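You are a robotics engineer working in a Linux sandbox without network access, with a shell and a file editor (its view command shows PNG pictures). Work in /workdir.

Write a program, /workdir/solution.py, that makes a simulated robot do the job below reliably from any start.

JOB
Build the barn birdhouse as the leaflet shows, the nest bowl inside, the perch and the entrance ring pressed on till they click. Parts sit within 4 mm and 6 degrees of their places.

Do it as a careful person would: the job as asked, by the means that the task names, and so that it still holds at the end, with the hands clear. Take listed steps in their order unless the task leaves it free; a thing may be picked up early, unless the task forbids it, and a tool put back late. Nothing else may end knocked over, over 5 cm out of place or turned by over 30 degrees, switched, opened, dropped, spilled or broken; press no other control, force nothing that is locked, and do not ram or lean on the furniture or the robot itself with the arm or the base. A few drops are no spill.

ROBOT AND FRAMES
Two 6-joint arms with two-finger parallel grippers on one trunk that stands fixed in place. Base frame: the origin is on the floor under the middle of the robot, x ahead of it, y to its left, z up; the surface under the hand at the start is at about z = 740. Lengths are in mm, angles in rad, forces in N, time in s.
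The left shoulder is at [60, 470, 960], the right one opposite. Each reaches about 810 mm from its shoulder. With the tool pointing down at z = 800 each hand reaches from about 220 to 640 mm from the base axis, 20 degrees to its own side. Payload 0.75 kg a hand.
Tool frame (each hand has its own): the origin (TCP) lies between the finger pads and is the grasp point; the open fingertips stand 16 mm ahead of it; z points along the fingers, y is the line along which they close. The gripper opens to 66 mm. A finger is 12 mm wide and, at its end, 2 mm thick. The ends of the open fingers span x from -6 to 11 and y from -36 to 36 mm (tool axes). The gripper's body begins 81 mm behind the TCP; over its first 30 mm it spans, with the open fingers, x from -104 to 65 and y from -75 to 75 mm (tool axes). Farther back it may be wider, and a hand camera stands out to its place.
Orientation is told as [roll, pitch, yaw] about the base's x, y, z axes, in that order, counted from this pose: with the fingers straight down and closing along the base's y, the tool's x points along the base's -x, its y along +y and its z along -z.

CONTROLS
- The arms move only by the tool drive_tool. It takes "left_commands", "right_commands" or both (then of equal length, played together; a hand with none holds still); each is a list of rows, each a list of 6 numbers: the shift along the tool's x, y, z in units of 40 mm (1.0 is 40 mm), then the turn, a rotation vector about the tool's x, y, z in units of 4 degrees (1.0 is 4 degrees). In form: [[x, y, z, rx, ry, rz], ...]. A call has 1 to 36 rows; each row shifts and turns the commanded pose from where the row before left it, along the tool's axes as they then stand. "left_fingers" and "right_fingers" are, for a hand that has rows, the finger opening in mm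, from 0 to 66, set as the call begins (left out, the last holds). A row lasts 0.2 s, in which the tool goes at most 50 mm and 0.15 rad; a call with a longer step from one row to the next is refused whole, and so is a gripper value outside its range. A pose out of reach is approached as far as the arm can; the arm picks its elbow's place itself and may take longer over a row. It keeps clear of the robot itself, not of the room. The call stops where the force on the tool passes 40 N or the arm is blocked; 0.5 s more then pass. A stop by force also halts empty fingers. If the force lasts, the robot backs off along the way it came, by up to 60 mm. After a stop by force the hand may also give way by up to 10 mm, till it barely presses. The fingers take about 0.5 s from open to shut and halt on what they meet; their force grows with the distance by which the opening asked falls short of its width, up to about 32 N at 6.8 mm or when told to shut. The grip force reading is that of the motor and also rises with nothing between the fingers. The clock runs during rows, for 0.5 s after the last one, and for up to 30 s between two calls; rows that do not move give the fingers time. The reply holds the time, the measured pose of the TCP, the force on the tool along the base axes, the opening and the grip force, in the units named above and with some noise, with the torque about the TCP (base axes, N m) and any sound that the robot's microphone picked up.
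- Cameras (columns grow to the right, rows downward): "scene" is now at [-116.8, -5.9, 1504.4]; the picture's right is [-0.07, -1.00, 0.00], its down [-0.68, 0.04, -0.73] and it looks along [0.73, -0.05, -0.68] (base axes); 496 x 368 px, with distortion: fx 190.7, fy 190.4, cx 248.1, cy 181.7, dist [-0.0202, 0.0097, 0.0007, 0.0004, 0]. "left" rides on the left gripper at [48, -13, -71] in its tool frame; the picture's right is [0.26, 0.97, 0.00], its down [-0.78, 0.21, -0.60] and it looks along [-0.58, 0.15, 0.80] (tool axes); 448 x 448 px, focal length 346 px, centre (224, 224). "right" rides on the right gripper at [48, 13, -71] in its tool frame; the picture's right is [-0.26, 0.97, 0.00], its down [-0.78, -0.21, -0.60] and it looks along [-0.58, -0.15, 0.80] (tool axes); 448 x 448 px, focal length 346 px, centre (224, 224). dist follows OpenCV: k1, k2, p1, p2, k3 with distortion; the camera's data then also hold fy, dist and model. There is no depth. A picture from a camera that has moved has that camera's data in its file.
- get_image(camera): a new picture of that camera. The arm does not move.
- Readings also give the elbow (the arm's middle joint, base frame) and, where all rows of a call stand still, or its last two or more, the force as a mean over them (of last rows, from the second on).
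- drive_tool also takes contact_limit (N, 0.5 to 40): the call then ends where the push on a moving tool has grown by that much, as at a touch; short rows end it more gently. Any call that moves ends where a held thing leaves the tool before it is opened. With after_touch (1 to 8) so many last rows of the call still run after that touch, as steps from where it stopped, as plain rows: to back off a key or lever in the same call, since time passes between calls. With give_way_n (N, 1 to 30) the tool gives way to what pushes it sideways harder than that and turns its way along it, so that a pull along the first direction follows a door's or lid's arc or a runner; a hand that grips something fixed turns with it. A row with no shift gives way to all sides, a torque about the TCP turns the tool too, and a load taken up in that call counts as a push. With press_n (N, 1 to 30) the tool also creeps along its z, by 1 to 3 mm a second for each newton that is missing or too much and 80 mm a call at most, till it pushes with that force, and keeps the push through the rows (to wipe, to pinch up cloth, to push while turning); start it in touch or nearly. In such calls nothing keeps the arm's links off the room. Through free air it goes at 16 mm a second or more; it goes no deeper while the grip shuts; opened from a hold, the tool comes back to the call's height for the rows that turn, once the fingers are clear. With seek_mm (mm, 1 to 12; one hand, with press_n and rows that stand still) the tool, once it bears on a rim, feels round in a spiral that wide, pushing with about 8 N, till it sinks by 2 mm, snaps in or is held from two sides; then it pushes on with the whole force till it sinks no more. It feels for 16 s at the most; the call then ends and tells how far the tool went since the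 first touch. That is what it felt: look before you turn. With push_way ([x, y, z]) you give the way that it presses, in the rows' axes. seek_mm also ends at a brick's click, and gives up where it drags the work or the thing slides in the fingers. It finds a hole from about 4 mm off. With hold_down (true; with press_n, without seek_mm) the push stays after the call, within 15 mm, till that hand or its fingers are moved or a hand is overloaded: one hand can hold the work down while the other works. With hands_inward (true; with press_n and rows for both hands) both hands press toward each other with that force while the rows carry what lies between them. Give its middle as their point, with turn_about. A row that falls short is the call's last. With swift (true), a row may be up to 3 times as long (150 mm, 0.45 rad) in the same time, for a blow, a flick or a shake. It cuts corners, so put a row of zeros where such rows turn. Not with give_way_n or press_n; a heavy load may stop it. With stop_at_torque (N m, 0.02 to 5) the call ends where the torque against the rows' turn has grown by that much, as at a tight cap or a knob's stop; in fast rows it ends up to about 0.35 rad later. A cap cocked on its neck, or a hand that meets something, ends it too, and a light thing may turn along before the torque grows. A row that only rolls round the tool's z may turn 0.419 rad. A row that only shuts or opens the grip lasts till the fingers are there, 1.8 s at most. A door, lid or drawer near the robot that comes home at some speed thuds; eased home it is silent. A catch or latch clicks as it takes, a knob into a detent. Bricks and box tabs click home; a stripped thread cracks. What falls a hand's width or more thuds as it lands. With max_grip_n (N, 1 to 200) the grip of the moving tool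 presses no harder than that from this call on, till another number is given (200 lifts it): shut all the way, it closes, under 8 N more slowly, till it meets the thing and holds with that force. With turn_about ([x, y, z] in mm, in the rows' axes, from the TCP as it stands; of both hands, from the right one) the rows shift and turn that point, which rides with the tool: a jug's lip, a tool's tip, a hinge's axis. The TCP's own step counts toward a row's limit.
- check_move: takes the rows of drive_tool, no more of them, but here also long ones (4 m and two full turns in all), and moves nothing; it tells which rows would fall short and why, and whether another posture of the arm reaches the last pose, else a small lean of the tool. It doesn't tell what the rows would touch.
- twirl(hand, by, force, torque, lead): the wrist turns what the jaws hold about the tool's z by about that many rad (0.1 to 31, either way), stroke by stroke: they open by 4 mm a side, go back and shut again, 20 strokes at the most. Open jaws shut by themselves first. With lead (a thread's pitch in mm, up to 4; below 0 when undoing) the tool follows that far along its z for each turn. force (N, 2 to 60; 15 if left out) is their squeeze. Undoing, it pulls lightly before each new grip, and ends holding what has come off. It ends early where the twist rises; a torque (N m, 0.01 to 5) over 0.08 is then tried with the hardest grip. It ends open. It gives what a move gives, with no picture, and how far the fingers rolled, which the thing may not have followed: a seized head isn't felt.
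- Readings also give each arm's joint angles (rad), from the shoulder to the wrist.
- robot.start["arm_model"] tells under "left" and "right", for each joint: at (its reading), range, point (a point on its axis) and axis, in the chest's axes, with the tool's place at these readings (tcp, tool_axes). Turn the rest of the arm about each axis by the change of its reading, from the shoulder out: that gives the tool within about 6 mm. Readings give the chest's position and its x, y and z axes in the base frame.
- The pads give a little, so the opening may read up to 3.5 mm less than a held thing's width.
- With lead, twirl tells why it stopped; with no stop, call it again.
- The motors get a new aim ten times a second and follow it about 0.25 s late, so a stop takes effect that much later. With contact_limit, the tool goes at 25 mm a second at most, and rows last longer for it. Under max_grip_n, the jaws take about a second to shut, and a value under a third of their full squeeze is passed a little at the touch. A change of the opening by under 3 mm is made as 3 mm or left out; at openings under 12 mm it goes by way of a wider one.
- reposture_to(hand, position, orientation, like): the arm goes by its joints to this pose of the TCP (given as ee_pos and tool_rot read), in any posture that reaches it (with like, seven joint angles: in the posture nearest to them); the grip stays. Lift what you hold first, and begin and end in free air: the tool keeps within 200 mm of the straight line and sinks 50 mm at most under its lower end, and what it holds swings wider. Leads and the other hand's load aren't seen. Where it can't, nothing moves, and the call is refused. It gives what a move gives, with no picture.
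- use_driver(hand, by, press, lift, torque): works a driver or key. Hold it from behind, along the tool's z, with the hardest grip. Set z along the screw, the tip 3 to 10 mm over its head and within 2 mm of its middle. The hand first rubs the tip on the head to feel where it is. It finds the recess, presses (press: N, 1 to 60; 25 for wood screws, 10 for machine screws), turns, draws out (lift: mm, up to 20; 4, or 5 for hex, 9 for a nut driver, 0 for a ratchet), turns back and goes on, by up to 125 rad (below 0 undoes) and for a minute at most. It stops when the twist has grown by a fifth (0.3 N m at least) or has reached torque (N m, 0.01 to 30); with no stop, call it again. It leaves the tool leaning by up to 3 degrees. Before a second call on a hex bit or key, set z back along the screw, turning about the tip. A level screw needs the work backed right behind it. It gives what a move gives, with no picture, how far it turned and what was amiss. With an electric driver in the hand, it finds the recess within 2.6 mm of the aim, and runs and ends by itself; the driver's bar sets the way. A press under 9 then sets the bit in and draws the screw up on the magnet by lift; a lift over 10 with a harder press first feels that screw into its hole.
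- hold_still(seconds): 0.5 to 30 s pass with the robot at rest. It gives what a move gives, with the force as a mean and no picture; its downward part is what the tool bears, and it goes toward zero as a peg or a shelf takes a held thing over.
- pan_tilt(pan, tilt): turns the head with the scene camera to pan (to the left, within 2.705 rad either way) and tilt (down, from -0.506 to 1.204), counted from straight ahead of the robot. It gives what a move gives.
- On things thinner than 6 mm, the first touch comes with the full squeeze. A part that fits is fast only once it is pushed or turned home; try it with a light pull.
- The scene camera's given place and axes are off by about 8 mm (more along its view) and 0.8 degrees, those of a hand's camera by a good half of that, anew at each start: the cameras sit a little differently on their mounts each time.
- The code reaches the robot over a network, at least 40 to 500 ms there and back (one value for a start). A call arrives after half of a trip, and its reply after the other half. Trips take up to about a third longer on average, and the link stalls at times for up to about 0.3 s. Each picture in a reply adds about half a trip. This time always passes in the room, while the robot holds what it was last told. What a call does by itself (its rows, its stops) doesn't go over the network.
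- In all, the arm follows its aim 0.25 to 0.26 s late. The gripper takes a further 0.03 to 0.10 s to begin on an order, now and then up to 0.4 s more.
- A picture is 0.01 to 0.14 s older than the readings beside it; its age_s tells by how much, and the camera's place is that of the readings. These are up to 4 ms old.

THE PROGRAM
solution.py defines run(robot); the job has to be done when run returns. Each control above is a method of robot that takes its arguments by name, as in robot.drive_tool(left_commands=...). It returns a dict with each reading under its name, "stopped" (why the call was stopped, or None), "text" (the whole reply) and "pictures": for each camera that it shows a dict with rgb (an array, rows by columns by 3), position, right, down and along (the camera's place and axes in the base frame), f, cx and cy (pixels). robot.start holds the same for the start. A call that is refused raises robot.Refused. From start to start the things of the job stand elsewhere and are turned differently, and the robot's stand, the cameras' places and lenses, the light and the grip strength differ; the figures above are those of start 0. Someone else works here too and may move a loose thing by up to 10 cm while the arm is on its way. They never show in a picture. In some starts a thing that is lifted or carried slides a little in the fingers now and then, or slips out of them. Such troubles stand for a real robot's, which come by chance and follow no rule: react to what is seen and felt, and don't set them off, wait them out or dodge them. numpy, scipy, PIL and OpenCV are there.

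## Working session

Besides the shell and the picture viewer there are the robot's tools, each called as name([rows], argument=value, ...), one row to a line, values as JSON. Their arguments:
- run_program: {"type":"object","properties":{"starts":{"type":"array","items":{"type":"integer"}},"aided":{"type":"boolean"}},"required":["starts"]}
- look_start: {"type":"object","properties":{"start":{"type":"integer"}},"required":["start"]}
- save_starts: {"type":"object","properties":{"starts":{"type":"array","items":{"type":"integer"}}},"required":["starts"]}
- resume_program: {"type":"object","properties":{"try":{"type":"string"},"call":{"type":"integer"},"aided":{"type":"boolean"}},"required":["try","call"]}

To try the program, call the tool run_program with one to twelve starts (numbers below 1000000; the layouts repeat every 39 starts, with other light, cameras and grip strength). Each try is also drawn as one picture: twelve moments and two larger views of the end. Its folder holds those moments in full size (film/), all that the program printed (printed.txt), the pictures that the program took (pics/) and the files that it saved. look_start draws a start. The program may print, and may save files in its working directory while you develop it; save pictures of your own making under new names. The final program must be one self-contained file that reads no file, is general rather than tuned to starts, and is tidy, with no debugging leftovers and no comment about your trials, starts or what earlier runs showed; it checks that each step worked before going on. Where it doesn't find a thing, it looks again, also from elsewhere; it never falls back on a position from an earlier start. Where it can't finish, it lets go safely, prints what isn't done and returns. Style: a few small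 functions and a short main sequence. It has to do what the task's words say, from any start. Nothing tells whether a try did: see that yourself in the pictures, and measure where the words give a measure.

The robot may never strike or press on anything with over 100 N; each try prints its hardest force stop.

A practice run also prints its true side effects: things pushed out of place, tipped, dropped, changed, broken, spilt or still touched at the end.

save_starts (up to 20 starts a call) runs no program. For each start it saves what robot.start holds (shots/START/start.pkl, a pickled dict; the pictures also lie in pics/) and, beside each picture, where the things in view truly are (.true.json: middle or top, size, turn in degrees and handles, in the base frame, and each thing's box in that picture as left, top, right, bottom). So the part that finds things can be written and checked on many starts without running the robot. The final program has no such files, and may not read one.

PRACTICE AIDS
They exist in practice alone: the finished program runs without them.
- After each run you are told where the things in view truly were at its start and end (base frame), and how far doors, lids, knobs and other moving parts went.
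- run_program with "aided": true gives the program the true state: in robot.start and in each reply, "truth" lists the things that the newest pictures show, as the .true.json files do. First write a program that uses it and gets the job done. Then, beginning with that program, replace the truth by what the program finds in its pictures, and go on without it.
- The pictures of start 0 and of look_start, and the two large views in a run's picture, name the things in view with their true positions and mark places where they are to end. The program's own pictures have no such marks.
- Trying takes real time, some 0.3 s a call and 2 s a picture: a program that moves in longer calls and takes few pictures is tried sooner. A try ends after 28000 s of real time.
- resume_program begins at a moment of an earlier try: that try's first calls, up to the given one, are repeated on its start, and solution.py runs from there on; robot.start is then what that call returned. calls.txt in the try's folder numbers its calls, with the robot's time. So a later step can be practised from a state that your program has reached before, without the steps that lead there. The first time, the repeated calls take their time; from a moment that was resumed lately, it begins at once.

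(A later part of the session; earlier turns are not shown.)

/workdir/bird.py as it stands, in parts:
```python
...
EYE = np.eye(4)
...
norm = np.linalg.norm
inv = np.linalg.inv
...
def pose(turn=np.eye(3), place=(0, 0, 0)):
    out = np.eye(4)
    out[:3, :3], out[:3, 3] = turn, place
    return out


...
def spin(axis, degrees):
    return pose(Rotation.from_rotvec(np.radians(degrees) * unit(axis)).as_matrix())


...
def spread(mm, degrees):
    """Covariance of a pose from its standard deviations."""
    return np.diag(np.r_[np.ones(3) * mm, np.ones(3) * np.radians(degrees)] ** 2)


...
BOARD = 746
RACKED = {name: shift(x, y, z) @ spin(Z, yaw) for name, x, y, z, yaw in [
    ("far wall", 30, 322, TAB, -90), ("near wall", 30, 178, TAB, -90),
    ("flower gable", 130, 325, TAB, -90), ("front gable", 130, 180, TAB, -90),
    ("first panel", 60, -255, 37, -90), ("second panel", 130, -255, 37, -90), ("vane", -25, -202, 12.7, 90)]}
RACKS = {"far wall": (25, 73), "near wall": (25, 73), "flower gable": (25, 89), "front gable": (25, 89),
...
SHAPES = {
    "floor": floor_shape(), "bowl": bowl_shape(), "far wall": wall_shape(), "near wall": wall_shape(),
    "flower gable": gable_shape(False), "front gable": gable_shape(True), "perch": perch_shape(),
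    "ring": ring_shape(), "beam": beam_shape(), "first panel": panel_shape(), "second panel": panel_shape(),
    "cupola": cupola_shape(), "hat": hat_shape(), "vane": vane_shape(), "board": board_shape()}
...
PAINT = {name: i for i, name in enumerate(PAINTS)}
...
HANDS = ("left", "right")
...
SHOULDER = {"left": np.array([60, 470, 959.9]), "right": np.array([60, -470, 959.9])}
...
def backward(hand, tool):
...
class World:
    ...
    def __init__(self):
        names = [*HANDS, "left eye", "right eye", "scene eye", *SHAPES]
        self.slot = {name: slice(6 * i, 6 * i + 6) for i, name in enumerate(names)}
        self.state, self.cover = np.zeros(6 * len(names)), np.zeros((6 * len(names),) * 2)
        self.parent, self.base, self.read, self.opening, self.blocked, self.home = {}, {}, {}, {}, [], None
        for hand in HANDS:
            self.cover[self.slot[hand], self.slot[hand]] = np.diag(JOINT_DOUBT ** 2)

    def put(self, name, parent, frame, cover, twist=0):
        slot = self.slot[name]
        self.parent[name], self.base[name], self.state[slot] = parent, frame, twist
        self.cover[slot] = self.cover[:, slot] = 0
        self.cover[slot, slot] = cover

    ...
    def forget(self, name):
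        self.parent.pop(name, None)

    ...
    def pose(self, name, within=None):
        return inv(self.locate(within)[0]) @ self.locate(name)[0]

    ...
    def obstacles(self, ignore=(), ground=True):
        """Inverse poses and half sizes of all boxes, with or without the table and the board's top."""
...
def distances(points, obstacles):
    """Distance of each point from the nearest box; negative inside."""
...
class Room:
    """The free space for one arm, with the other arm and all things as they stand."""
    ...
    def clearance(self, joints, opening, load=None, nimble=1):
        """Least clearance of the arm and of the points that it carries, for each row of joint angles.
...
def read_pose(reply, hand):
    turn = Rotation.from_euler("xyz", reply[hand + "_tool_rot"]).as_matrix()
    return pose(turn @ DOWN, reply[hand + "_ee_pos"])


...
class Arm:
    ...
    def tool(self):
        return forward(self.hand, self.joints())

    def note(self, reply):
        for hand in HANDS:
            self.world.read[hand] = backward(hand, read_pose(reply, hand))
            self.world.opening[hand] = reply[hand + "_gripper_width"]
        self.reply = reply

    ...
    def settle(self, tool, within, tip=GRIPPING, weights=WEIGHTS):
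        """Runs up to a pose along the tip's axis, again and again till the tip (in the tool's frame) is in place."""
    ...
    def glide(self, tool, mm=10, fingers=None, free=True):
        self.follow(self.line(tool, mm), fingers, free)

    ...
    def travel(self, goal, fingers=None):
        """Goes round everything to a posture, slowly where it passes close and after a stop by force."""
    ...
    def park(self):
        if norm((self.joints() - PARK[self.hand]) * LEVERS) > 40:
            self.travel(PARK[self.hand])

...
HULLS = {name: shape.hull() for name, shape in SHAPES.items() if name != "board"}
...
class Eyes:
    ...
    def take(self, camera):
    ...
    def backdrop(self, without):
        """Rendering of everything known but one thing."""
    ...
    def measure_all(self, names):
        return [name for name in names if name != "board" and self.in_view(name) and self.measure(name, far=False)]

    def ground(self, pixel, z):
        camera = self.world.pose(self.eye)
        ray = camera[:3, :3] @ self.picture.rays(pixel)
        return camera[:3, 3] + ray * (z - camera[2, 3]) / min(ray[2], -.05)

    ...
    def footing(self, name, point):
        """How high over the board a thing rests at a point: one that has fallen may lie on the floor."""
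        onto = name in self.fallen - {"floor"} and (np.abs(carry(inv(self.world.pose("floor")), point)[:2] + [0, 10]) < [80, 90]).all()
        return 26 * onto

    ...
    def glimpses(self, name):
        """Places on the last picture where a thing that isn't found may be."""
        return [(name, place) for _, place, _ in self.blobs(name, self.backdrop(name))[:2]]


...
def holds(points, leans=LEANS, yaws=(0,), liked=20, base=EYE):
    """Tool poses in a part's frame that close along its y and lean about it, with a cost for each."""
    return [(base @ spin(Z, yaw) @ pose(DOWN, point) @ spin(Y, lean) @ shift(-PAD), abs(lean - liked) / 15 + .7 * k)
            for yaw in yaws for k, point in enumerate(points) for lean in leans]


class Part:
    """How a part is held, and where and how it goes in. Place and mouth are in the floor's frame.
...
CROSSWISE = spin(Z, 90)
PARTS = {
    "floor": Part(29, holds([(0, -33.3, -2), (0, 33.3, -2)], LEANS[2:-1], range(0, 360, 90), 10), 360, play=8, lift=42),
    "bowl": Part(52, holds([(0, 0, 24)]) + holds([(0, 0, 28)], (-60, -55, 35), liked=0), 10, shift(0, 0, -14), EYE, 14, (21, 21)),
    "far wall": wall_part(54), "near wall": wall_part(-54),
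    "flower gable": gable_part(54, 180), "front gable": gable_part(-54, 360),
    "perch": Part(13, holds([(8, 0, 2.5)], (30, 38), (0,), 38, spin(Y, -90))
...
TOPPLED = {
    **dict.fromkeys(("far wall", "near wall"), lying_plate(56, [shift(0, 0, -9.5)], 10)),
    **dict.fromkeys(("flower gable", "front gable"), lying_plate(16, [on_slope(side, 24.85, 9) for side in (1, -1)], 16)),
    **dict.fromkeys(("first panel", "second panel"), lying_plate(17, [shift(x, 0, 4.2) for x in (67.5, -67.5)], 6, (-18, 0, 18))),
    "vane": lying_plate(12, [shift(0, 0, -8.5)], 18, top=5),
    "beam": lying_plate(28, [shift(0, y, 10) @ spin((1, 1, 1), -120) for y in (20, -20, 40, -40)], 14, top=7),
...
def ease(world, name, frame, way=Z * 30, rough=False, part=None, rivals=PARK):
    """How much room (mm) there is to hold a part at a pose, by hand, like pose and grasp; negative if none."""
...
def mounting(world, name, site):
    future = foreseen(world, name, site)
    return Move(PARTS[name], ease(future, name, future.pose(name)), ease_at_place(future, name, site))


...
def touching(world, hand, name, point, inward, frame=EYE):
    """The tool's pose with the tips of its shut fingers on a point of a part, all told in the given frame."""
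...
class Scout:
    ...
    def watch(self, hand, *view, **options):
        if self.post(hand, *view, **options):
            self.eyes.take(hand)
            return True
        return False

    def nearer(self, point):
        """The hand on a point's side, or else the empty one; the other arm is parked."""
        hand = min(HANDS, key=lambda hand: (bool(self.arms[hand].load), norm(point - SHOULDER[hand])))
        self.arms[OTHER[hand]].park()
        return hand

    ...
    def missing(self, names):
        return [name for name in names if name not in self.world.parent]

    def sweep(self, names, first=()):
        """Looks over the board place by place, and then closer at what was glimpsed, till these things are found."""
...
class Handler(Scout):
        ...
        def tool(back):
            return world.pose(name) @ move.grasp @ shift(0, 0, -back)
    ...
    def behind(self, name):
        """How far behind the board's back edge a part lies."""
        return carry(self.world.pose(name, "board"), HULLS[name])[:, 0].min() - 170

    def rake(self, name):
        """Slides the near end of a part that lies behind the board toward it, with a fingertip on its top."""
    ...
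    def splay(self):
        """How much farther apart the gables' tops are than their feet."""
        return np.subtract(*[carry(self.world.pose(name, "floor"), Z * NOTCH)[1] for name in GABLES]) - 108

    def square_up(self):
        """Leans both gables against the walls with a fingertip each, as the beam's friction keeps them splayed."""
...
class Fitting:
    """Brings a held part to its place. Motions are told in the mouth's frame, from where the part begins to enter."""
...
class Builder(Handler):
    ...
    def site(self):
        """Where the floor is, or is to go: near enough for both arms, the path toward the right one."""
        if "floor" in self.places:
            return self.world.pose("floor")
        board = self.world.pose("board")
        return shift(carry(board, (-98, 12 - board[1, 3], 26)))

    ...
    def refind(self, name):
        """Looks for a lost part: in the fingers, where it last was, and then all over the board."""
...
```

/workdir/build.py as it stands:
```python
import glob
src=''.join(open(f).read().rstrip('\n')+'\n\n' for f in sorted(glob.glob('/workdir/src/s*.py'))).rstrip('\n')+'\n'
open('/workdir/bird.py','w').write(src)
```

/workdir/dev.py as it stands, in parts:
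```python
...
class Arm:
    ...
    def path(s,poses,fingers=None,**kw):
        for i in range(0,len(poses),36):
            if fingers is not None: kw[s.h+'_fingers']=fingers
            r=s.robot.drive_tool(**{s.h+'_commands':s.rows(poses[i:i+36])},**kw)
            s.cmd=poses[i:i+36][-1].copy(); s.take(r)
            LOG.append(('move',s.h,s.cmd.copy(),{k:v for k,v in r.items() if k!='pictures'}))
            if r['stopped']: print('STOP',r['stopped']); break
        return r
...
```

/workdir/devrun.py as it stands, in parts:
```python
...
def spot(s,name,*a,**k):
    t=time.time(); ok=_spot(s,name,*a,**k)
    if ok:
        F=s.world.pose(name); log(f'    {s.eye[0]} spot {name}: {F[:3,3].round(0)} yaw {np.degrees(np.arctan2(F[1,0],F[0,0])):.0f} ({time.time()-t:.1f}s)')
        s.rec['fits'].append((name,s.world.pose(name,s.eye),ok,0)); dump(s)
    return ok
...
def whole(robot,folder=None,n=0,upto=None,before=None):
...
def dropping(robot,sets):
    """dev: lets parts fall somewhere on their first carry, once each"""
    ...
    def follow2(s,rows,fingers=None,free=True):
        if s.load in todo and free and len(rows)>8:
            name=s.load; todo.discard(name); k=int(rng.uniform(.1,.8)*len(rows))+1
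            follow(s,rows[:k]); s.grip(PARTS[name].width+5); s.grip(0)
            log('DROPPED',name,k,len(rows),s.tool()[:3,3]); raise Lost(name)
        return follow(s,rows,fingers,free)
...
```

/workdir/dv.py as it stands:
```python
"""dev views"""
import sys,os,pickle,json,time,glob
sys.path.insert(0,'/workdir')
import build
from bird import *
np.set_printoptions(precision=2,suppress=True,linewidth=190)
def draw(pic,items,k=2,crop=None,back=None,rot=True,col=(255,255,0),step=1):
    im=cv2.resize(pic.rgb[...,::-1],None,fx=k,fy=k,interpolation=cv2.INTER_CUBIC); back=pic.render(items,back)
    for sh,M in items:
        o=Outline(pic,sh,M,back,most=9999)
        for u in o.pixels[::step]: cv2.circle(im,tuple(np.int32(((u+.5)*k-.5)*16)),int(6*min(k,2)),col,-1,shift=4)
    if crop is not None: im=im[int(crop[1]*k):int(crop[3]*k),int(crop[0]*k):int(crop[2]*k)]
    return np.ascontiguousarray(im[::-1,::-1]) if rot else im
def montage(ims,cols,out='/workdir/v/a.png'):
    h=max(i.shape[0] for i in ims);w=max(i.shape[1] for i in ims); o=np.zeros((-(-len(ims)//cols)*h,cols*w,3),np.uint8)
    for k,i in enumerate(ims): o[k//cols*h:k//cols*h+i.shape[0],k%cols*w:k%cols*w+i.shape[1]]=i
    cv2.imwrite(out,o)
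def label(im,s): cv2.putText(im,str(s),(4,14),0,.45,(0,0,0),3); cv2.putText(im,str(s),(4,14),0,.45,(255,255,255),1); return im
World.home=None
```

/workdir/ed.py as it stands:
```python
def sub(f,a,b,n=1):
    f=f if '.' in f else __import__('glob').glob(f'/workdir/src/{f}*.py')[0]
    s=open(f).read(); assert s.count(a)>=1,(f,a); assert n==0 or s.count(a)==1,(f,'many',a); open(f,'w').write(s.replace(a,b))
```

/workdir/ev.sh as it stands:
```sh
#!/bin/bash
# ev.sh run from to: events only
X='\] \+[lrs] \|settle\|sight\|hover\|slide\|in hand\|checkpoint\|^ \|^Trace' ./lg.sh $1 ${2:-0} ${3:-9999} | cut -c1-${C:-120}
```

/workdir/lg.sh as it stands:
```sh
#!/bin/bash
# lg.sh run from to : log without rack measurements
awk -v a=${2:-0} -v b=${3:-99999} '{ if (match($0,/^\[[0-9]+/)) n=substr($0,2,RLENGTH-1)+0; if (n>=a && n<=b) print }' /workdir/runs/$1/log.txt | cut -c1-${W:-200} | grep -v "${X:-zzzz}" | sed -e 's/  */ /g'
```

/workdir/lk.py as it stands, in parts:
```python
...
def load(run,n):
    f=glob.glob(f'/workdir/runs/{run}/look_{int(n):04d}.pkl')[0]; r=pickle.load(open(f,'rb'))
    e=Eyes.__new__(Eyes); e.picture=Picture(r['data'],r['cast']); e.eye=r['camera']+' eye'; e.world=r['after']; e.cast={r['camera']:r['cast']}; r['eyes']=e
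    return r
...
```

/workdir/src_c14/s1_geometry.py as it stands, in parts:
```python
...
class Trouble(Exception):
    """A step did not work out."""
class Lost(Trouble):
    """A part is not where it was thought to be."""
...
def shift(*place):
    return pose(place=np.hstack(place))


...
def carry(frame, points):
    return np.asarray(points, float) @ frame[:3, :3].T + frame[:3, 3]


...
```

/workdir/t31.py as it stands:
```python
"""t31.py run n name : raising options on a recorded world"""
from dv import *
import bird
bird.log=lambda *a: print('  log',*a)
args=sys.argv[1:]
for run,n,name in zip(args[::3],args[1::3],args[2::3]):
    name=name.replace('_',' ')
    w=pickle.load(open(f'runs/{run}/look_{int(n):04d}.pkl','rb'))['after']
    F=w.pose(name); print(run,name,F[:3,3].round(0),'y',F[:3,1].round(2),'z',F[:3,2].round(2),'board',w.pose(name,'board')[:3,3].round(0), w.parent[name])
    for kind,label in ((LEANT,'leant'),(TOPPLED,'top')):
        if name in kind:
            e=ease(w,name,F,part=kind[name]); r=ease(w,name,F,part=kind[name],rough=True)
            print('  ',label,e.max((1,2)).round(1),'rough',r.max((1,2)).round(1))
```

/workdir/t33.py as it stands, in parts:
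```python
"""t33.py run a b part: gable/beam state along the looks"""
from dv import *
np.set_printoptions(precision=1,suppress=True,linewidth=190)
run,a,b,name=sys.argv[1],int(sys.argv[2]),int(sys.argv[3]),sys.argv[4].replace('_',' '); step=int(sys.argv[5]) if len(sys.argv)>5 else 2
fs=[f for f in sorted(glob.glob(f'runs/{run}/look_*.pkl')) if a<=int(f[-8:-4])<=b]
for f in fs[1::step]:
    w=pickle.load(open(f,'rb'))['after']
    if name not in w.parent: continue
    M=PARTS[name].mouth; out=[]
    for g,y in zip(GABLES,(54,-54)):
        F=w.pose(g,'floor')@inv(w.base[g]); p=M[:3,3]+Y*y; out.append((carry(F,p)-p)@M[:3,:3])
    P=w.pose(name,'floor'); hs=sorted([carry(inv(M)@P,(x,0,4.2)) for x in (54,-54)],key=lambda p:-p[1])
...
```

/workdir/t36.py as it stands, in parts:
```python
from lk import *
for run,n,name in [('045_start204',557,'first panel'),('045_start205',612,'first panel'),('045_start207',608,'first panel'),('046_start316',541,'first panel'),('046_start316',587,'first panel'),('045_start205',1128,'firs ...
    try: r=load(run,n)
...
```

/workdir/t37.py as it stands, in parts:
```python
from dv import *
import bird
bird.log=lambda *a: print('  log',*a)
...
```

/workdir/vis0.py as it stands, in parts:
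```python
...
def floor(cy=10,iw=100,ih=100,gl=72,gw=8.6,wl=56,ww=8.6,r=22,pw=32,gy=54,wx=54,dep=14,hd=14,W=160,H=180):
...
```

```bash
cd /workdir && cat plan39.py | head -50; python - <<'E'
from ed import sub
sub('s8','''    "vane": Part(49, holds([(0, 1, 31)], base=CROSSWISE) + holds([(0, -1, 31)], base=inv(CROSSWISE)), 360,
''','''    "vane": Part(49, [hold for side in (1, -1) for hold in holds([(0, side, 31)], range(-55, 46, 5), (90 * side,))], 360,
''')
E
python build.py; python t37.py 046_start270 744 vane | grep -A2 "pick\|place" | cut -c1-400;  python t37.py 046_start270 768 vane >/dev/null
```

```text
from tr import *
def desc(m):
    G=m.grasp; return f"{m.ease:.0f}{m.hand[0]}"
def st(F): return f"({F[0,3]:.0f},{F[1,3]:.0f},{np.degrees(np.arctan2(F[1,0],F[0,0])):.0f})"
for s in map(int,sys.argv[1:]):
  t0=time.time(); d=layout(s); w=world_of(d); b=d['board']; site=shift(b[0,3]-98,12,772); o=[]
  try:
    for n in SMALL:
        if n not in d: continue
        fut=foreseen(w,n,site); near=distances(carry(d[n],HULLS[n]),(inv(np.array([site@shift(0,-10,0)])),np.array([[80,90,100.]]))).min()
        if near<12 or near<60 and mounting(fut,n,site).ease<2:
            m,F=relay(w,n,site); w.put(n,None,F,0); o.append(f"[{n} {near:.0f} {desc(m)} {st(F)}]")
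    for n in PARTS:
        if n not in d: w.put(n,None,site@PARTS[n].place,0); continue
        for k in range(4):
            m=mounting(w,n,site)
            if m.ease>1: break
            if n in RACKED: break
            m,F=relay(w,n,site); w.put(n,None,F,0); o.append(f"[{n} {desc(m)} {st(F)}]")
        if m.ease<5: o.append(f"{n[:5]} {desc(m)}"+('!!!' if m.ease<=1 else ''))
        w.put(n,None,site@PARTS[n].place,0)
  except Trouble as e: o.append('!!!'+str(e))
  print(s,' '.join(o),f'{time.time()-t0:.0f}s',flush=True)
pick [[-16.8 -16.8 -16.8 -16.8 -16.8 -16.8 -16.9 -16.9 -16.9 -16.9 -16.9 -16.9 -16.9 -17.  -17.  -17.  -17.  -17.  -17.  -17.  -17.  -17.1 -17.1 -17.2 -17.2 -17.3 -17.3 -17.4 -17.4 -17.4 -17.5
  -17.5 -17.5 -17.5 -17.5 -17.5 -17.5 -17.5 -17.4 -17.4 -17.4 -17.4]
 [ -7.6  -8.3  -9.1  -9.9 -10.7 -10.7 -10.8 -10.8 -10.7 -10.7 -10.6 -10.5 -10.4 -10.2  -9.9  -9.2  -9.7 -11.9  -9.8  -6.6  -6.7  -9.   -9.2  -8.9  -9.3  -9.1 -11.2 -10.8   0.3  11.   12.
--
place [[ 10.8  11.1  11.4  11.5  11.7  11.7  10.9   9.9   9.    7.   -5.4 -17.8 -17.8 -17.8 -17.8 -17.8 -17.8 -17.8 -17.8 -17.7 -17.7 -19.5 -17.9 -16.3 -16.3 -16.2 -16.2 -16.2 -16.2 -16.1 -16.1
  -16.1 -16.1  -0.8   7.2   8.    8.8   9.6  10.   10.1  10.2  10.4]
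 [-18.3 -16.9 -16.4 -16.4 -16.3 -16.3 -16.3 -16.3 -16.2 -16.2 -16.2 -16.2 -16.2  -2.9   7.1   7.8   8.6   9.3  10.2  10.3  10.4  10.9  11.1  11.3  11.5  11.2  10.3   9.4   8.5   4.3  -8.1
```

```bash
cd /workdir && cat > t38.py <<'E'
from dv import *
for d in sorted(glob.glob('runs/04[146]_*')+glob.glob('runs/039_*')):
    L=[l for l in open(d+'/log.txt') if 'plan vane' in l]
    for l in L[:3]:
        n=int(l[1:].split()[0]); f=[f for f in sorted(glob.glob(d+'/look_*.pkl')) if int(f[-8:-4])<=n][-1]
        w=pickle.load(open(f,'rb'))['after']; w.home=getattr(w,'home',None)
        print(int(d.split('start')[1])%39,l.split()[5],round(mounting(w,'vane',w.pose('floor')).ease,1),end=' | ')
E
python t38.py
```

```text
0 8.3 9.1 | 1 10.1 10.1 | 3 10.1 10.1 | 5 10.4 10.4 | 6 8.4 8.4 | 8 10.0 10.0 | 10 10.1 10.1 | 12 10.1 10.1 | 21 10.2 10.2 | 24 10.3 10.0 | 14 10.1 10.1 | 26 10.2 10.2 | 27 10.2 10.2 | 28 10.2 10.2 | 29 10.0 10.0 | 30 9.9 9.8 | 31 10.1 10.1 | 32 10.1 10.1 | 14 10.1 10.1 | 18 10.1 10.1 | 18 -16.2 -16.2 | 18 -16.2 -16.4 | 21 10.1 10.1 | 33 10.2 10.3 | 34 10.2 10.2 | 35 10.3 10.3 | 37 7.0 7.5 | 38 10.3 10.3 | 0 8.3 8.3 | 1 10.1 10.1 | 2 10.3 10.3 | 18 10.0 10.0 | 4 10.3 10.3 | 22 10.3 10.3 | 34 10.2 10.2 | 36 0.3 4.3 | 36 -1.5 6.3 | 36 -2.8 4.8 | 5 10.4 10.4 | 6 9.9 9.9 | 7 10.3 10.3 | 8 10.1 10.1 | 9 10.2 10.2 | 11 10.3 10.3 | 
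```

```bash
cd /workdir && python - <<'E'
from ed import sub
sub('sa','''        """Leans both gables against the walls with a fingertip each, as the beam's friction keeps them splayed."""
''','''        """Leans the gables, which the beam's friction keeps splayed, against the walls: by a fingertip or a held panel's end."""
''')
sub('sa','''            touches[hand] = touching(world, hand, name, Z * 96 - X * 38 - inward * 58, inward, world.pose("floor")), inward
            self.arms[hand].travel(backward(hand, tool(hand, -40)), 0)
            self.eyes.take(hand)
            self.eyes.measure_all(["floor", name])
            self.arms[hand].glide(tool(hand, -9), 8)
            self.arms[hand].settle(tool(hand, -9), 1)
''','''            arm = self.arms[hand]
            if arm.load:
                touch = shift(-inward * 134 - Z * 15) @ PARTS[arm.load].place @ self.move.turn @ world.pose(hand, arm.load)
            else:
                touch = touching(world, hand, name, Z * 96 - X * 38 - inward * 58, inward, world.pose("floor"))
            touches[hand] = touch, inward
            arm.travel(backward(hand, tool(hand, -40)), 0)
            self.eyes.take(hand)
            self.eyes.measure_all(["floor", name])
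            arm.glide(tool(hand, -9), 8)
            arm.settle(tool(hand, -9), 1)
''')
sub('sa','''            self.arm.glide(self.tool(shift(0, 0, 6)), 3)
        raise Trouble''','''            self.arm.glide(self.tool(shift(0, 0, 6)), 3)
            if "panel" in self.name and attempt and self.builder.splay() > 1.9:
                break
        raise Trouble''')
sub('sa','''        fitting = self.f = Fitting(self, name)
''','''        if "panel" in name and self.splay() > 1.6:
            self.square_up()
        fitting = self.f = Fitting(self, name)
''')
sub('s6','''                self.sense = np.zeros(6)
                raise Trouble(f"the {self.hand} arm was stopped")
''','''                self.sense = np.zeros(6)
                slipped = self.load and "left the tool" in self.reply["stopped"]
                raise Lost(self.load) if slipped else Trouble(f"the {self.hand} arm was stopped")
''')
sub('s9','''        glimpsed.sort(key=lambda glimpse: (np.abs(carry(inv(board), glimpse[1])[:2]) > [170, 400]).any())
''','''        glimpsed.sort(key=lambda glimpse: (np.abs(carry(inv(board), glimpse[1])[:2]) > [170, 400]).any())
''')
E
python build.py; grep -n "class Lost" -A8 src/s1_geometry.py; grep -h "left the tool" runs/04*/log.txt | cut -c1-150; for r in 046_start252:296 046_start252:224 046_start316:535 041_start266:79 033_start187:98; do grep "^${r#*:} " runs/${r%:*}/moves.txt | cut -c1-100; done
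```

```text
28:class Lost(Trouble):
29-    """A part is not where it was thought to be."""
30-
31-    def __init__(self, name):
32-        super().__init__(f"the {name} is not where it was")
33-        self.name = name
34-
35-
36-def pose(turn=np.eye(3), place=(0, 0, 0)):
[79 256s]   !! drive_tool stopped in row 1 (right hand): the held thing left the tool; the commanded pose is now the measured one None time: 255.5 | l
[166 417s]   !! drive_tool stopped in row 7 (left hand): the held thing left the tool; the commanded pose is now the measured one None time: 417.4 | l
[607 1374s]   !! drive_tool stopped in row 8 (right hand): the held thing left the tool; the commanded pose is now the measured one None time: 1373.9 
[224 562s]   !! drive_tool stopped in row 5 (left hand): the held thing left the tool; the commanded pose is now the measured one None time: 562.2 | l
[296 739s]   !! drive_tool stopped in row 10 (left hand): the held thing left the tool; the commanded pose is now the measured one None time: 739.1 | 
[535 1278s]   !! drive_tool stopped in row 9 (right hand): the held thing left the tool; the commanded pose is now the measured one None time: 1278.3 
296 739.1 drive_tool left 11 [718.5 368.7 795.5] F [-8.  3.  1.] w 0.0 q [-0.286, 1.186, 0.864, 0.87
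224 562.2 drive_tool left 36 [572.4 223.7 953.2] F [-4.  1. -1.] w 0.0 q [-0.246, 0.794, 0.991, -0.6
535 1278.3 drive_tool right 31 [ 589.1 -248.1  876.1] F [-2.  0. -1.] w 0.0 q [0.092, 1.071, 0.948, 
79 255.5 drive_tool right 10 [ 446.2 -114.5  795.5] F [ 0. -1.  1.] w 0.0 q [0.564, 0.91, 1.302, 0.6
98 299.1 drive_tool right 10 [524.  -83.3 811. ] F [-4. -3.  0.] w 0.0 q [0.824, 0.971, 1.181, -0.77
```

```bash
cd /workdir && grep -n "def board_shape" -B12 -A22 src/s2_shapes.py; grep -n "def hull" -A10 src/s2_shapes.py
```

```text
186-    return level((corners + [0, opening / 2]) * [1, side], z)
187-
188-
189-def fingers_shape(opening):
190-    shape = Shape()
191-    for side in (-1, 1):
192-        tip, middle, root = [finger_section(opening, side, z) for z in (16, -30, -62)]
193-        shape.skirt(tip, middle, "black").face(tip[:, :2], 16, "black")
194-        shape.faces += Shape().skirt(middle, root, "black").faces
195-    return shape
196-
197-
198:def board_shape():
199-    """The project board with its racks, and the table under it."""
200-    shape = Shape([(-999, -999, -99), (999, 999, -6)], [(-170, -400, -6), (170, 400, 0)])
201-    shape.face(rect(340, 800), 0, "board")
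202-    for name, size in RACKS.items():
203-        x, y = RACKED[name][:2, 3]
204-        shape.prism(rect(*size, x, y), .03, 12, "wood")
205-        shape.boxes = np.r_[shape.boxes, [level(rect(*size, x, y), 0)[[0, 2]] + [[0, 0, 0], [0, 0, 12]]]]
206-    return shape
207-
208-
209-def joined(frames):
210-    """One shape of several parts at these poses."""
211-    shape = Shape()
212-    for name, frame in frames.items():
213-        part = SHAPES[name]
214-        shape.faces += [([carry(frame, loop) for loop in loops], paint) for loops, paint in part.faces]
215-        shape.edges = np.r_[shape.edges, part.edges @ frame[:3, :3].T + np.outer([1, 0, 0], frame[:3, 3])]
216-    return shape
217-
218-
219-BOARD = 746
220-RACKED = {name: shift(x, y, z) @ spin(Z, yaw) for name, x, y, z, yaw in [
79:    def hull(self):
80-        """Points on the boxes' surfaces, to test the clearance of a carried part."""
81-        grids = [itertools.product(*[np.linspace(a, b, 2 + int((b - a) / 14)) for a, b in box.T])
82-                 for box in self.boxes]
83-        return np.array(list(itertools.chain(*grids)))
84-
85-
86-def floor_shape():
87-    slots = [rect(72.7, 8.7, 0, s * 54) for s in (-1, 1)] + [rect(8.7, 56.7, s * 54) for s in (-1, 1)]
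88-    shape = Shape([(-80, -100, -26), (80, 80, 0)])
89-    lawn, seat = rect(160, 180, 0, -10), circle(22.6)
```

```bash
cd /workdir && python - <<'E'
from ed import sub
sub('s6','''                slipped = self.load and "left the tool" in self.reply["stopped"]
                raise Lost(self.load) if slipped else Trouble(f"the {self.hand} arm was stopped")
''','''                self.check_load()
                raise Trouble(f"the {self.hand} arm was stopped")
''')
sub('s6','''            if self.load and self.world.opening[self.hand] < 3:
                raise Lost(self.load)
''','''            self.check_load()
''')
sub('s6','''    def carried(self):
''','''    def check_load(self):
        if self.load and self.world.opening[self.hand] < 3:
            raise Lost(self.load)

    def carried(self):
''')
sub('s8','''def touching(world, hand, name, point, inward, frame=EYE):
    """The tool's pose with the tips of its shut fingers on a point of a part, all told in the given frame."""
''','''def sliding(world, name):
    """A free way along which to slide a toppled part to where it can be taken, or None."""
    frame, things, options = world.pose(name), world.obstacles([name]), [(0, 0, None)]
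    hull = carry(frame, HULLS[name]) + Z * 4
    least, brink = min(distances(hull, things).min() - 1, 2), min(hull[:, 0].mean(), world.home[0, 3] - 130)
    for angle in range(0, 360, 20):
        for way in np.outer(range(12, 121, 12), spin(Z, angle)[:3, 0]):
            if distances(hull + way, things).min() < least or (hull + way)[:, 0].mean() < brink:
                break
            value = ease(world, name, shift(way) @ frame, part=TOPPLED[name]).max()
            options.append((min(value, 7) - norm(way) / 50, len(options), way))
    log('sliding', max(options))
    return max(options)[2]


def touching(world, hand, name, point, inward, frame=EYE, way=0):
    """The tool's pose with the tips of its shut fingers on a point of a part, free to go along a way; in the given frame."""
''')
sub('s8','''    joints = backward(hand, frame @ np.stack([shift(-back * inward) @ tools for back in (0, 14, 40)], 1))
    clear = Room(world, hand).clearance(joints[:, 1], 0, nimble=3)
''','''    steps = [inward * 0, inward * -14, inward * -40, inward * -14 + way]
    joints = backward(hand, frame @ np.stack([shift(step) @ tools for step in steps], 1))
    clear = Room(world, hand).clearance(joints[:, 1::2].reshape(-1, 6), 0, nimble=3).reshape(-1, 2).min(1)
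''')
sub('sa','''    def rake(self, name):
        """Slides the near end of a part that lies behind the board toward it, with a fingertip on its top."""
        hand, hull = self.nearer(self.world.pose(name)[:3, 3]), carry(self.world.pose(name), HULLS[name])
        arm, top = self.arms[hand], hull[hull[:, 2] > hull[:, 2].max() - 3]
        end = top[norm(top - top[norm(top - SHOULDER[hand], axis=1).argmin()], axis=1) < 32].mean(0)
        touch = inv(self.world.pose(name)) @ touching(self.world, hand, name, end, -Z)
''','''    def rake(self, name, way):
        """Slides a part along a way with a fingertip on its top: on the near end if it lies behind the board."""
        frame, (low, high) = self.world.pose(name), SHAPES[name].boxes[0]
        hand, axis = self.nearer(frame[:3, 3]), np.abs(frame[2, :3]).argmax()
        arm, top = self.arms[hand], carry(frame, HULLS[name][HULLS[name][:, axis] == (high if frame[2, axis] > 0 else low)[axis]])
        if self.behind(name) > 25:
            top = top[norm(top - top[norm(top - SHOULDER[hand], axis=1).argmin()], axis=1) < 32]
        touch = inv(frame) @ touching(self.world, hand, name, top.mean(0), -Z, way=way)
''')
sub('sa','''        touch, way = self.world.pose(name) @ touch, -X * min(self.behind(name) - 2, 70)
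''','''        touch = self.world.pose(name) @ touch
''')
sub('sa','''        if move.ease < 1 and self.behind(name) > 25:
            self.rake(name)
            return self.refind(name)
''','''        if move.ease < 1 and self.behind(name) > 25:
            return self.rake(name, -X * min(self.behind(name) - 2, 70))
''')
sub('sa','''            log('raising', name, move.hand, round(move.ease, 1), 'z', (self.world.pose(name) @ move.grasp)[:3, 2])
''','''            log('raising', name, move.hand, round(move.ease, 1), 'z', (self.world.pose(name) @ move.grasp)[:3, 2])
            lying = name not in RACKED or abs(self.world.pose(name)[2, 1]) > .85
            if move.ease < 0 and lying and (way := sliding(self.world, name)) is not None:
                return self.rake(name, way)
''')
sub('sa','''        arm.glide(shift(Z * 40) @ arm.tool(), 7)

''','''        with contextlib.suppress(Trouble):
            arm.glide(shift(Z * 40) @ arm.tool(), 7)
        self.refind(name)

''')
E
python build.py; cat >> t31.py <<'E'
    t=time.time(); way=sliding(w,name); print('  ',way,round(time.time()-t))
E
python t31.py 045_start200 280 near_wall 045_start206 298 front_gable 045_start203 244 flower_gable 046_start252 230 flower_gable 046_start316 423 beam 046_start316 434 beam; python --version
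```

```text
045_start200 near wall [373. 128. 761.] y [-0.22 -0.06  0.97] z [-0.78  0.61 -0.14] board [-127.   98.   15.] None
   leant [-4.  -4.7] rough [10.8 -4.7]
   top [ -0.8 -16.6] rough [ 11.9 -16.6]
  log sliding (np.float64(6.5200000000000005), 3, array([22.55,  8.21,  0.  ]))
   [22.55  8.21  0.  ] 0
045_start206 front gable [618. -72. 752.] y [-0.  0. -1.] z [-0.44  0.9   0.  ] board [ 118. -103.    4.] None
   leant [-2.7 -1.6] rough [-2.7 -0.3]
   top [ -5.3 -16.3] rough [ 10.3 -16.3]
  log sliding (np.float64(4.505430793955243), 28, array([-20.84, 118.18,   0.  ]))
   [-20.84 118.18   0.  ] 0
045_start203 flower gable [638. 317. 765.] y [0.17 0.   0.99] z [ 0.55 -0.83 -0.09] board [139. 341.  16.] None
   leant [ -2. -15.] rough [  9.8 -15. ]
   top [ -5.2 -16.5] rough [ -5.2 -16.5]
  log sliding (np.float64(5.08), 49, array([-90.21,  32.83,   0.  ]))
   [-90.21  32.83   0.  ] 1
046_start252 flower gable [683. 312. 745.] y [ 0. -0.  1.] z [0.54 0.84 0.  ] board [232. 434.  -2.] None
   leant [ -2.2 -15.2] rough [  1.4 -15.2]
   top [-16.2 -15.7] rough [-16.2 -15.7]
  log sliding (np.float64(5.5600000000000005), 96, array([-72.,   0.,   0.]))
   [-72.   0.   0.] 0
046_start316 beam [727. 220. 748.] y [0.   1.   0.01] z [ 1.   -0.   -0.03] board [241. 268.   1.] None
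   top [-16.7 -16.4] rough [-16.7 -16.4]
  log sliding (0, 0, None)
   None 0
046_start316 beam [698. 228. 748.] y [-0.35  0.94  0.  ] z [ 0.94  0.35 -0.01] board [213. 279.   1.] None
   top [ -2.7 -16.7] rough [ -2.7 -16.7]
  log sliding (np.float64(3.4232269795016883), 31, array([-24.  ,  41.57,   0.  ]))
   [-24.    41.57   0.  ] 0
Python 3.13.15
```

```bash
cd /workdir && python - <<'E'
from ed import sub
sub('sa','''lying = name not in RACKED or abs(self.world.pose(name)[2, 1]) > .85''','''lying = name == "beam" or name in RACKED and abs(self.world.pose(name)[2, 1]) > .85''')
sub('s9','''        glimpsed.sort(key=''','''        if self.missing(names):
            self.park()
            self.eyes.take("scene")
            glimpsed[:0] = [glimpse for name in self.missing(names) for glimpse in self.eyes.glimpses(name)]
        glimpsed.sort(key=''')
sub('s9','''    def overview(self, names):
        """Finds large things with the head's camera."""
        for arm in self.arms.values():
            arm.park()
''','''    def park(self):
        for arm in self.arms.values():
            arm.park()

    def overview(self, names):
        """Finds large things with the head's camera."""
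        self.park()
''')
sub('s9','''Looks over the board place by place, and then closer at what was glimpsed, till these things are found.''','''Looks over the board place by place, then from the head, then closer at what was glimpsed, till these are found.''')
sub('sa','''        for arm in self.arms.values():
            arm.park()
        for hand, name, inward''','''        self.park()
        for hand, name, inward''')
E
python build.py; cat > t39.py <<'E'
from lk import *
for run in ['046_start252','046_start316','046_start361','046_start270']:
    r=load(run,4); e=r['eyes']; w0=load(run,sorted(int(f[-8:-4]) for f in glob.glob(f'runs/{run}/look_*'))[16])['after']
    for name in ['flower gable','near wall','first panel','vane','beam','bowl','hat','ring','cupola','perch']:
        w=e.world=copy.deepcopy(w0)
        if name not in w.parent: continue
        e.fallen={name}; p=w.pose(name)[:2,3]; w.forget(name); w.read=r['after'].read; w.put('scene eye',None,e.picture.told,spread(7,.8))
        print(name,[(g[1][:2]-p).round().tolist() for g in e.glimpses(name)],end='; ')
    print()
E
python t39.py
```

```text
flower gable [[56.0, 7.0]]; near wall [[27.0, -7.0]]; first panel [[8.0, -24.0]]; vane [[-2.0, -20.0]]; beam []; bowl [[-12.0, -13.0], [-354.0, 461.0]]; ring [[-17.0, -10.0]]; perch [[-22.0, -4.0]]; 
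flower gable [[73.0, 32.0]]; near wall [[19.0, 7.0]]; first panel [[14.0, -11.0]]; vane [[-1.0, -6.0]]; bowl [[-11.0, 0.0]]; hat [[-26.0, -1.0]]; ring [[-18.0, 1.0]]; cupola [[-16.0, 5.0]]; perch [[-20.0, 4.0]]; 
flower gable [[87.0, 27.0]]; near wall [[33.0, 2.0]]; first panel [[27.0, -24.0]]; vane [[20.0, -19.0]]; beam [[-108.0, -501.0], [18.0, -42.0]]; bowl [[-18.0, 26.0]]; hat [[3.0, -1.0]]; cupola [[-161.0, -620.0]]; perch [[-3.0, -11.0]]; 
flower gable [[58.0, -12.0]]; near wall [[8.0, -26.0]]; first panel [[5.0, -37.0]]; vane [[-12.0, -33.0]]; bowl [[37.0, 22.0]]; hat [[-34.0, -22.0], [97.0, 460.0]]; ring [[116.0, 235.0], [-30.0, -21.0]]; cupola [[2.0, -208.0], [-29.0, -17.0]]; perch [[-27.0, -15.0], [67.0, 137.0]]; 
```

```bash
cd /workdir && python - <<'E'
from ed import sub
sub('s7','''self.robot, self.world, self.fallen = robot, world, set()''','''self.robot, self.world, self.fallen, self.aloft = robot, world, set(), None''')
sub('s7','''one that has fallen may lie on the floor."""''','''one that has fallen may lie on the floor or on the house."""''')
sub('s7','''        return 26 * onto
''','''        return 140 if name == self.aloft else 26 * onto
''')
sub('s7','''        lawn = (backdrop[1].astype(int) == PAINT["green"]) & (name in self.fallen)
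        taken = (backdrop[1] >= PAINT["white" if name in {*RACKED, *self.fallen} else "wood"]) & ~lawn
''','''        lawn = (backdrop[1].astype(int) == PAINT["green"]) & (name in self.fallen)
        lowest = "navy" if name == self.aloft else "white" if name in {*RACKED, *self.fallen} else "wood"
        taken = (backdrop[1] >= PAINT[lowest]) & ~lawn
''')
sub('s7','''            centre = np.argwhere(shown).mean(0)[::-1]
            frame = shift(self.ground(middle, BOARD + 15) - self.ground(centre, BOARD + 15)) @ frame
''','''            centre, z = np.argwhere(shown).mean(0)[::-1], BOARD + 15 + self.footing(name, frame[:3, 3])
            frame = shift(self.ground(middle, z) - self.ground(centre, z)) @ frame
''')
sub('s9','''    def regard(self, hand, name):
''','''    def search_roof(self, name):
        """Looks for a fallen panel on top of the house."""
        self.eyes.aloft = name
        for hand in HANDS:
            if self.missing([name]) and self.watch(self.nearer(SHOULDER[hand]), carry(self.world.pose("floor"), Z * 140), 270, -Z):
                self.eyes.spot(name)
        self.eyes.aloft = None

    def regard(self, hand, name):
''')
sub('sa','''            self.sweep([name], [np.r_[point[:2], BOARD + 15] for point in last])
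''','''            if "panel" in name and all(norm(point[:2] - self.site()[:2, 3]) < 140 for point in last):
                self.search_roof(name)
            self.sweep([name], [np.r_[point[:2], BOARD + 15] for point in last])
''')
sub('sa','''        for _ in range(30):
''','''        for _ in range(40):
''')
sub('sa','''                if troubles > 5:
''','''                if troubles > 7:
''')
E
python build.py; cat >> devrun.py <<'E'

def revived(folder,n,name,lost=True):
    """dev: 'before' hook that brings a checkpointed builder to the moment n at which name was dropped"""
    import glob
    def before(b):
        b.move=mounting(b.world,name,b.site()); b.source=b.world.pose(name,'board')
        f=[f for f in sorted(glob.glob(f'/workdir/runs/{folder}/look_*.pkl')) if int(f[-8:-4])<=n][-1]
        b.world.__dict__.update(pickle.load(open(f,'rb'))['after'].__dict__); b.robot.n=n
        for h,a in b.arms.items():
            s=b.robot.start
            a.note(b.robot.reposture_to(hand=h,position=list(s[h+'_ee_pos']),orientation=list(s[h+'_tool_rot']))); a.command=read_pose(s,h); a.aim=a.joints()
            if b.world.parent.get(name)==h: a.load,a.unladen=name,a.sag
        if lost:
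            with contextlib.suppress(Trouble): b.refind(name)
    return before
E
ls runs/045_start201/ck* runs/045_start212/ck* runs/045_start206/ck* runs/045_start203/ck* | sed 's/runs.045_start//' | tr '\n' ' '
cat > solution.py <<'E'
import sys; sys.path.insert(0,'/workdir')
from devrun import *
def run(robot):
    whole(robot,'046_start361',431,upto='second panel',before=revived('046_start361',556,'first panel',False))
E
grep -n "^55[4-7]" runs/046_start361/calls.txt | cut -c1-100
```

```text
201/ck_0033.pkl 201/ck_0075.pkl 201/ck_0108.pkl 201/ck_0173.pkl 201/ck_0260.pkl 201/ck_0400.pkl 201/ck_0448.pkl 201/ck_0496.pkl 201/ck_0532.pkl 201/ck_0564.pkl 201/ck_0618.pkl 203/ck_0040.pkl 203/ck_0085.pkl 203/ck_0118.pkl 203/ck_0187.pkl 203/ck_0224.pkl 206/ck_0042.pkl 206/ck_0063.pkl 206/ck_0096.pkl 206/ck_0130.pkl 206/ck_0215.pkl 206/ck_0264.pkl 212/ck_0060.pkl 212/ck_0100.pkl 212/ck_0127.pkl 212/ck_0166.pkl 212/ck_0234.pkl 212/ck_0290.pkl 212/ck_0361.pkl 212/ck_0411.pkl 212/ck_0448.pkl 212/ck_0494.pkl 212/ck_0542.pkl 554:554 1145.9 s get_image
555:555 1147.9 s drive_tool
556:556 1149.8 s drive_tool
557:557 1151.0 s drive_tool
```

resume_program(try="046_start361", call=556)

```text
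start 361: the program ran to its end; ended at 1347 s after 98 calls; force stops 0; side effects: none; picture: runs/047_start361/film.png
truly, at the start (base frame, mm): birdhouse floor middle [470.0, -20.0, 759.0], turned -90.0 degrees; nest bowl middle [390.0, -180.0, 763.0], turned -90.0 degrees; front gable middle [625.0, 160.0, 820.0], turned -90.0 degrees; flower gable middle [630.0, 305.0, 820.0], turned -90.0 degrees; window wall middle [530.0, 302.0, 804.0], turned -90.0 degrees; roof panel middle [630.0, -275.0, 783.0], turned -157.0 degrees; window wall middle [530.0, 158.0, 804.0], turned -90.0 degrees; roof panel middle [560.0, -275.0, 783.0], turned -157.0 degrees; ridge beam middle [440.0, 230.0, 765.0], turned 0.0 degrees; wooden cupola middle [493.0, 348.0, 763.0], turned 42.0 degrees; cupola roof middle [340.0, 351.0, 758.0], turned 70.0 degrees; rooster vane middle [475.0, -222.0, 772.0], turned -90.0 degrees; entrance ring middle [331.0, -261.0, 752.0], turned -116.0 degrees; wooden perch middle [509.0, -316.0, 752.0], turned -136.0 degrees; birdhouse project board middle [500.0, -20.0, 749.0], turned -90.0 degrees
truly, at the end (base frame, mm): birdhouse floor middle [406.0, -1.0, 759.0], turned -1.0 degrees; front gable middle [406.0, -49.0, 833.0], turned -1.0 degrees; flower gable middle [407.0, 64.0, 833.0], turned -1.0 degrees; roof panel middle [363.0, 10.0, 890.0], turned 179.0 degrees; window wall middle [353.0, 11.0, 817.0], turned -91.0 degrees; roof panel middle [449.0, 9.0, 890.0], turned -1.0 degrees; ridge beam middle [406.0, 10.0, 910.0], turned -1.0 degrees; wooden cupola middle [493.0, 348.0, 763.0], turned 42.0 degrees; cupola roof middle [340.0, 351.0, 758.0], turned 70.0 degrees; rooster vane middle [475.0, -221.0,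 772.0], turned -90.0 degrees; entrance ring middle [405.0, -55.0, 860.0], turned -2.0 degrees; wooden perch middle [405.0, -67.0, 818.0], turned -1.0 degrees; birdhouse project board middle [500.0, -20.0, 749.0], turned -90.0 degrees; birdhouse leaflet middle [826.0, -32.0, 873.0], turned -82.0 degrees
UPTO second panel
```

```bash
cd /workdir && ./ev.sh 047_start361; python t33.py 047_start361 556 620 first_panel | cut -c1-60; cat > solution.py <<'E'
import sys; sys.path.insert(0,'/workdir')
from devrun import *
def run(robot):
    whole(robot,'045_start212',542,upto='second panel',before=revived('045_start212',555,'second panel'))
E
```

```text
[560 1165s] touching 12.0
[571 1191s] nudge left [-0.47 -0.39 -3.25] [-0.2 -0.86 -2.79]
[572 1194s] nudge right [-1.47 0.05 -5.03] [-0.76 0.35 -4.64]
[580 1215s] hampered? 1.2 2.4 0.08
[594 1233s] lean -1.0 [np.float64(53.2), np.float64(-55.7)]
[598 1238s] splay False
[598 1238s] off first panel 2.6 0.6
[598 1238s] plan second panel right 2.2 z [-0.77 0. -0.64]
[607 1263s] gripped second panel 6.8 [-0.02 -0.44 0.44 -0.04 -0.16 -0.01]
[615 1282s] hampered? 1.4 4.7 0.41
[650 1339s] lean 1.4 [np.float64(55.5), np.float64(-53.3)]
[654 1345s] splay False
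[654 1345s] off second panel 0.9 0.6
0566 tabs [0.8 5.3 0.4] [-0.7  1.3 -0.2] holes [   9.2 -172.
0578 tabs [ 0.2 -0.3  0.1] [ 0.8 -1.2 -0. ] holes [ 0.5  1.1
0582 tabs [ 0.1 -0.7  0. ] [ 0.5 -1.6 -0.1] holes [ 0.4 -1.6
0591 tabs [ 0.1 -0.9 -0. ] [ 0.3 -1.3 -0.1] holes [ 1.7 -1.1
0594 tabs [ 0.2 -0.8  0. ] [ 0.9 -1.4  0.2] holes [ 1.5 -1. 
0598 tabs [ 0.6 -0.8  0.1] [ 0.8 -2.   0.2] holes [  2.3  -1
0604 tabs [ 0.6 -0.8  0.1] [ 0.8 -2.   0.2] holes [  2.3  -1
0612 tabs [-1.5 -0.3 -1. ] [ 0.1 -1.1 -0. ] holes [  1.7  -0
0616 tabs [-1.8 -0.3 -1. ] [ 0.3 -1.  -0.1] holes [  1.5   0
```

resume_program(try="045_start212", call=555)

```text
start 212: the program ran to its end; ended at 1472 s after 102 calls; force stops 0; side effects: none; picture: runs/048_start212/film.png
truly, at the start (base frame, mm): birdhouse floor middle [492.0, -18.0, 759.0], turned 70.0 degrees; nest bowl middle [340.0, -130.0, 763.0], turned -90.0 degrees; front gable middle [575.0, 210.0, 820.0], turned -90.0 degrees; flower gable middle [580.0, 355.0, 820.0], turned -90.0 degrees; window wall middle [480.0, 352.0, 804.0], turned -90.0 degrees; roof panel middle [580.0, -225.0, 783.0], turned -178.0 degrees; window wall middle [480.0, 208.0, 804.0], turned -90.0 degrees; roof panel middle [510.0, -225.0, 783.0], turned -178.0 degrees; ridge beam middle [390.0, 280.0, 765.0], turned 0.0 degrees; wooden cupola middle [353.0, 335.0, 763.0], turned -90.0 degrees; cupola roof middle [302.0, 40.0, 758.0], turned 58.0 degrees; rooster vane middle [425.0, -172.0, 772.0], turned -90.0 degrees; entrance ring middle [306.0, -239.0, 752.0], turned 41.0 degrees; wooden perch middle [469.0, -359.0, 752.0], turned 45.0 degrees; birdhouse project board middle [450.0, 30.0, 749.0], turned -90.0 degrees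; birdhouse leaflet middle [765.0, 10.0, 873.0], turned -87.0 degrees
truly, at the end (base frame, mm): birdhouse floor middle [353.0, 3.0, 759.0], turned 0.0 degrees; front gable middle [354.0, -46.0, 833.0], turned 0.0 degrees; flower gable middle [353.0, 67.0, 833.0], turned 0.0 degrees; roof panel middle [310.0, 13.0, 890.0], turned -180.0 degrees; window wall middle [299.0, 13.0, 817.0], turned 90.0 degrees; roof panel middle [397.0, 13.0, 890.0], turned 0.0 degrees; ridge beam middle [353.0, 14.0, 910.0], turned -180.0 degrees; wooden cupola middle [353.0, 335.0, 763.0], turned -90.0 degrees; cupola roof middle [310.0, 155.0, 758.0], turned -90.0 degrees; rooster vane middle [425.0, -172.0, 772.0], turned -90.0 degrees; birdhouse project board middle [450.0, 30.0, 749.0], turned -90.0 degrees; birdhouse leaflet middle [765.0, 10.0, 873.0], turned -87.0 degrees
UPTO second panel
```

```bash
cd /workdir && ./ev.sh 048_start212 | head -14; sed -i 's/k=int(rng.uniform(.1,.8)\*len(rows))+1/k=int(rng.uniform(.15,.95)**2*len(rows))+1/' devrun.py; cat > dropper.py <<'E'
import sys; sys.path.insert(0,'/workdir')
from devrun import *
def run(robot):
    dropping(robot,[['floor','far wall','first panel'],['near wall','front gable','second panel'],['first panel','second panel','beam'],['floor','flower gable','front gable'],['bowl','flower gable','cupola','hat'],['far wall','perch','ring','vane']])
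    whole(robot)
E
cp dropper.py solution.py
```

```text
[562 1300s] spot score second panel 0.15
[565 1311s] spot score second panel 0.8
[568 1337s] orient panel 1.801611 0.06554483
[568 1337s] plan second panel left 10.2 z [-0.87 0. -0.5 ]
[575 1350s] gripped second panel 7.0 [ 0.77 0.2 -0.16 0.19 0.18 -0. ]
[584 1366s] hampered? 0.9 5.6 0.61
[653 1464s] lean -0.5 [np.float64(54.2), np.float64(-54.6)]
[657 1470s] splay False
[657 1470s] off second panel 1.4 0.8
```

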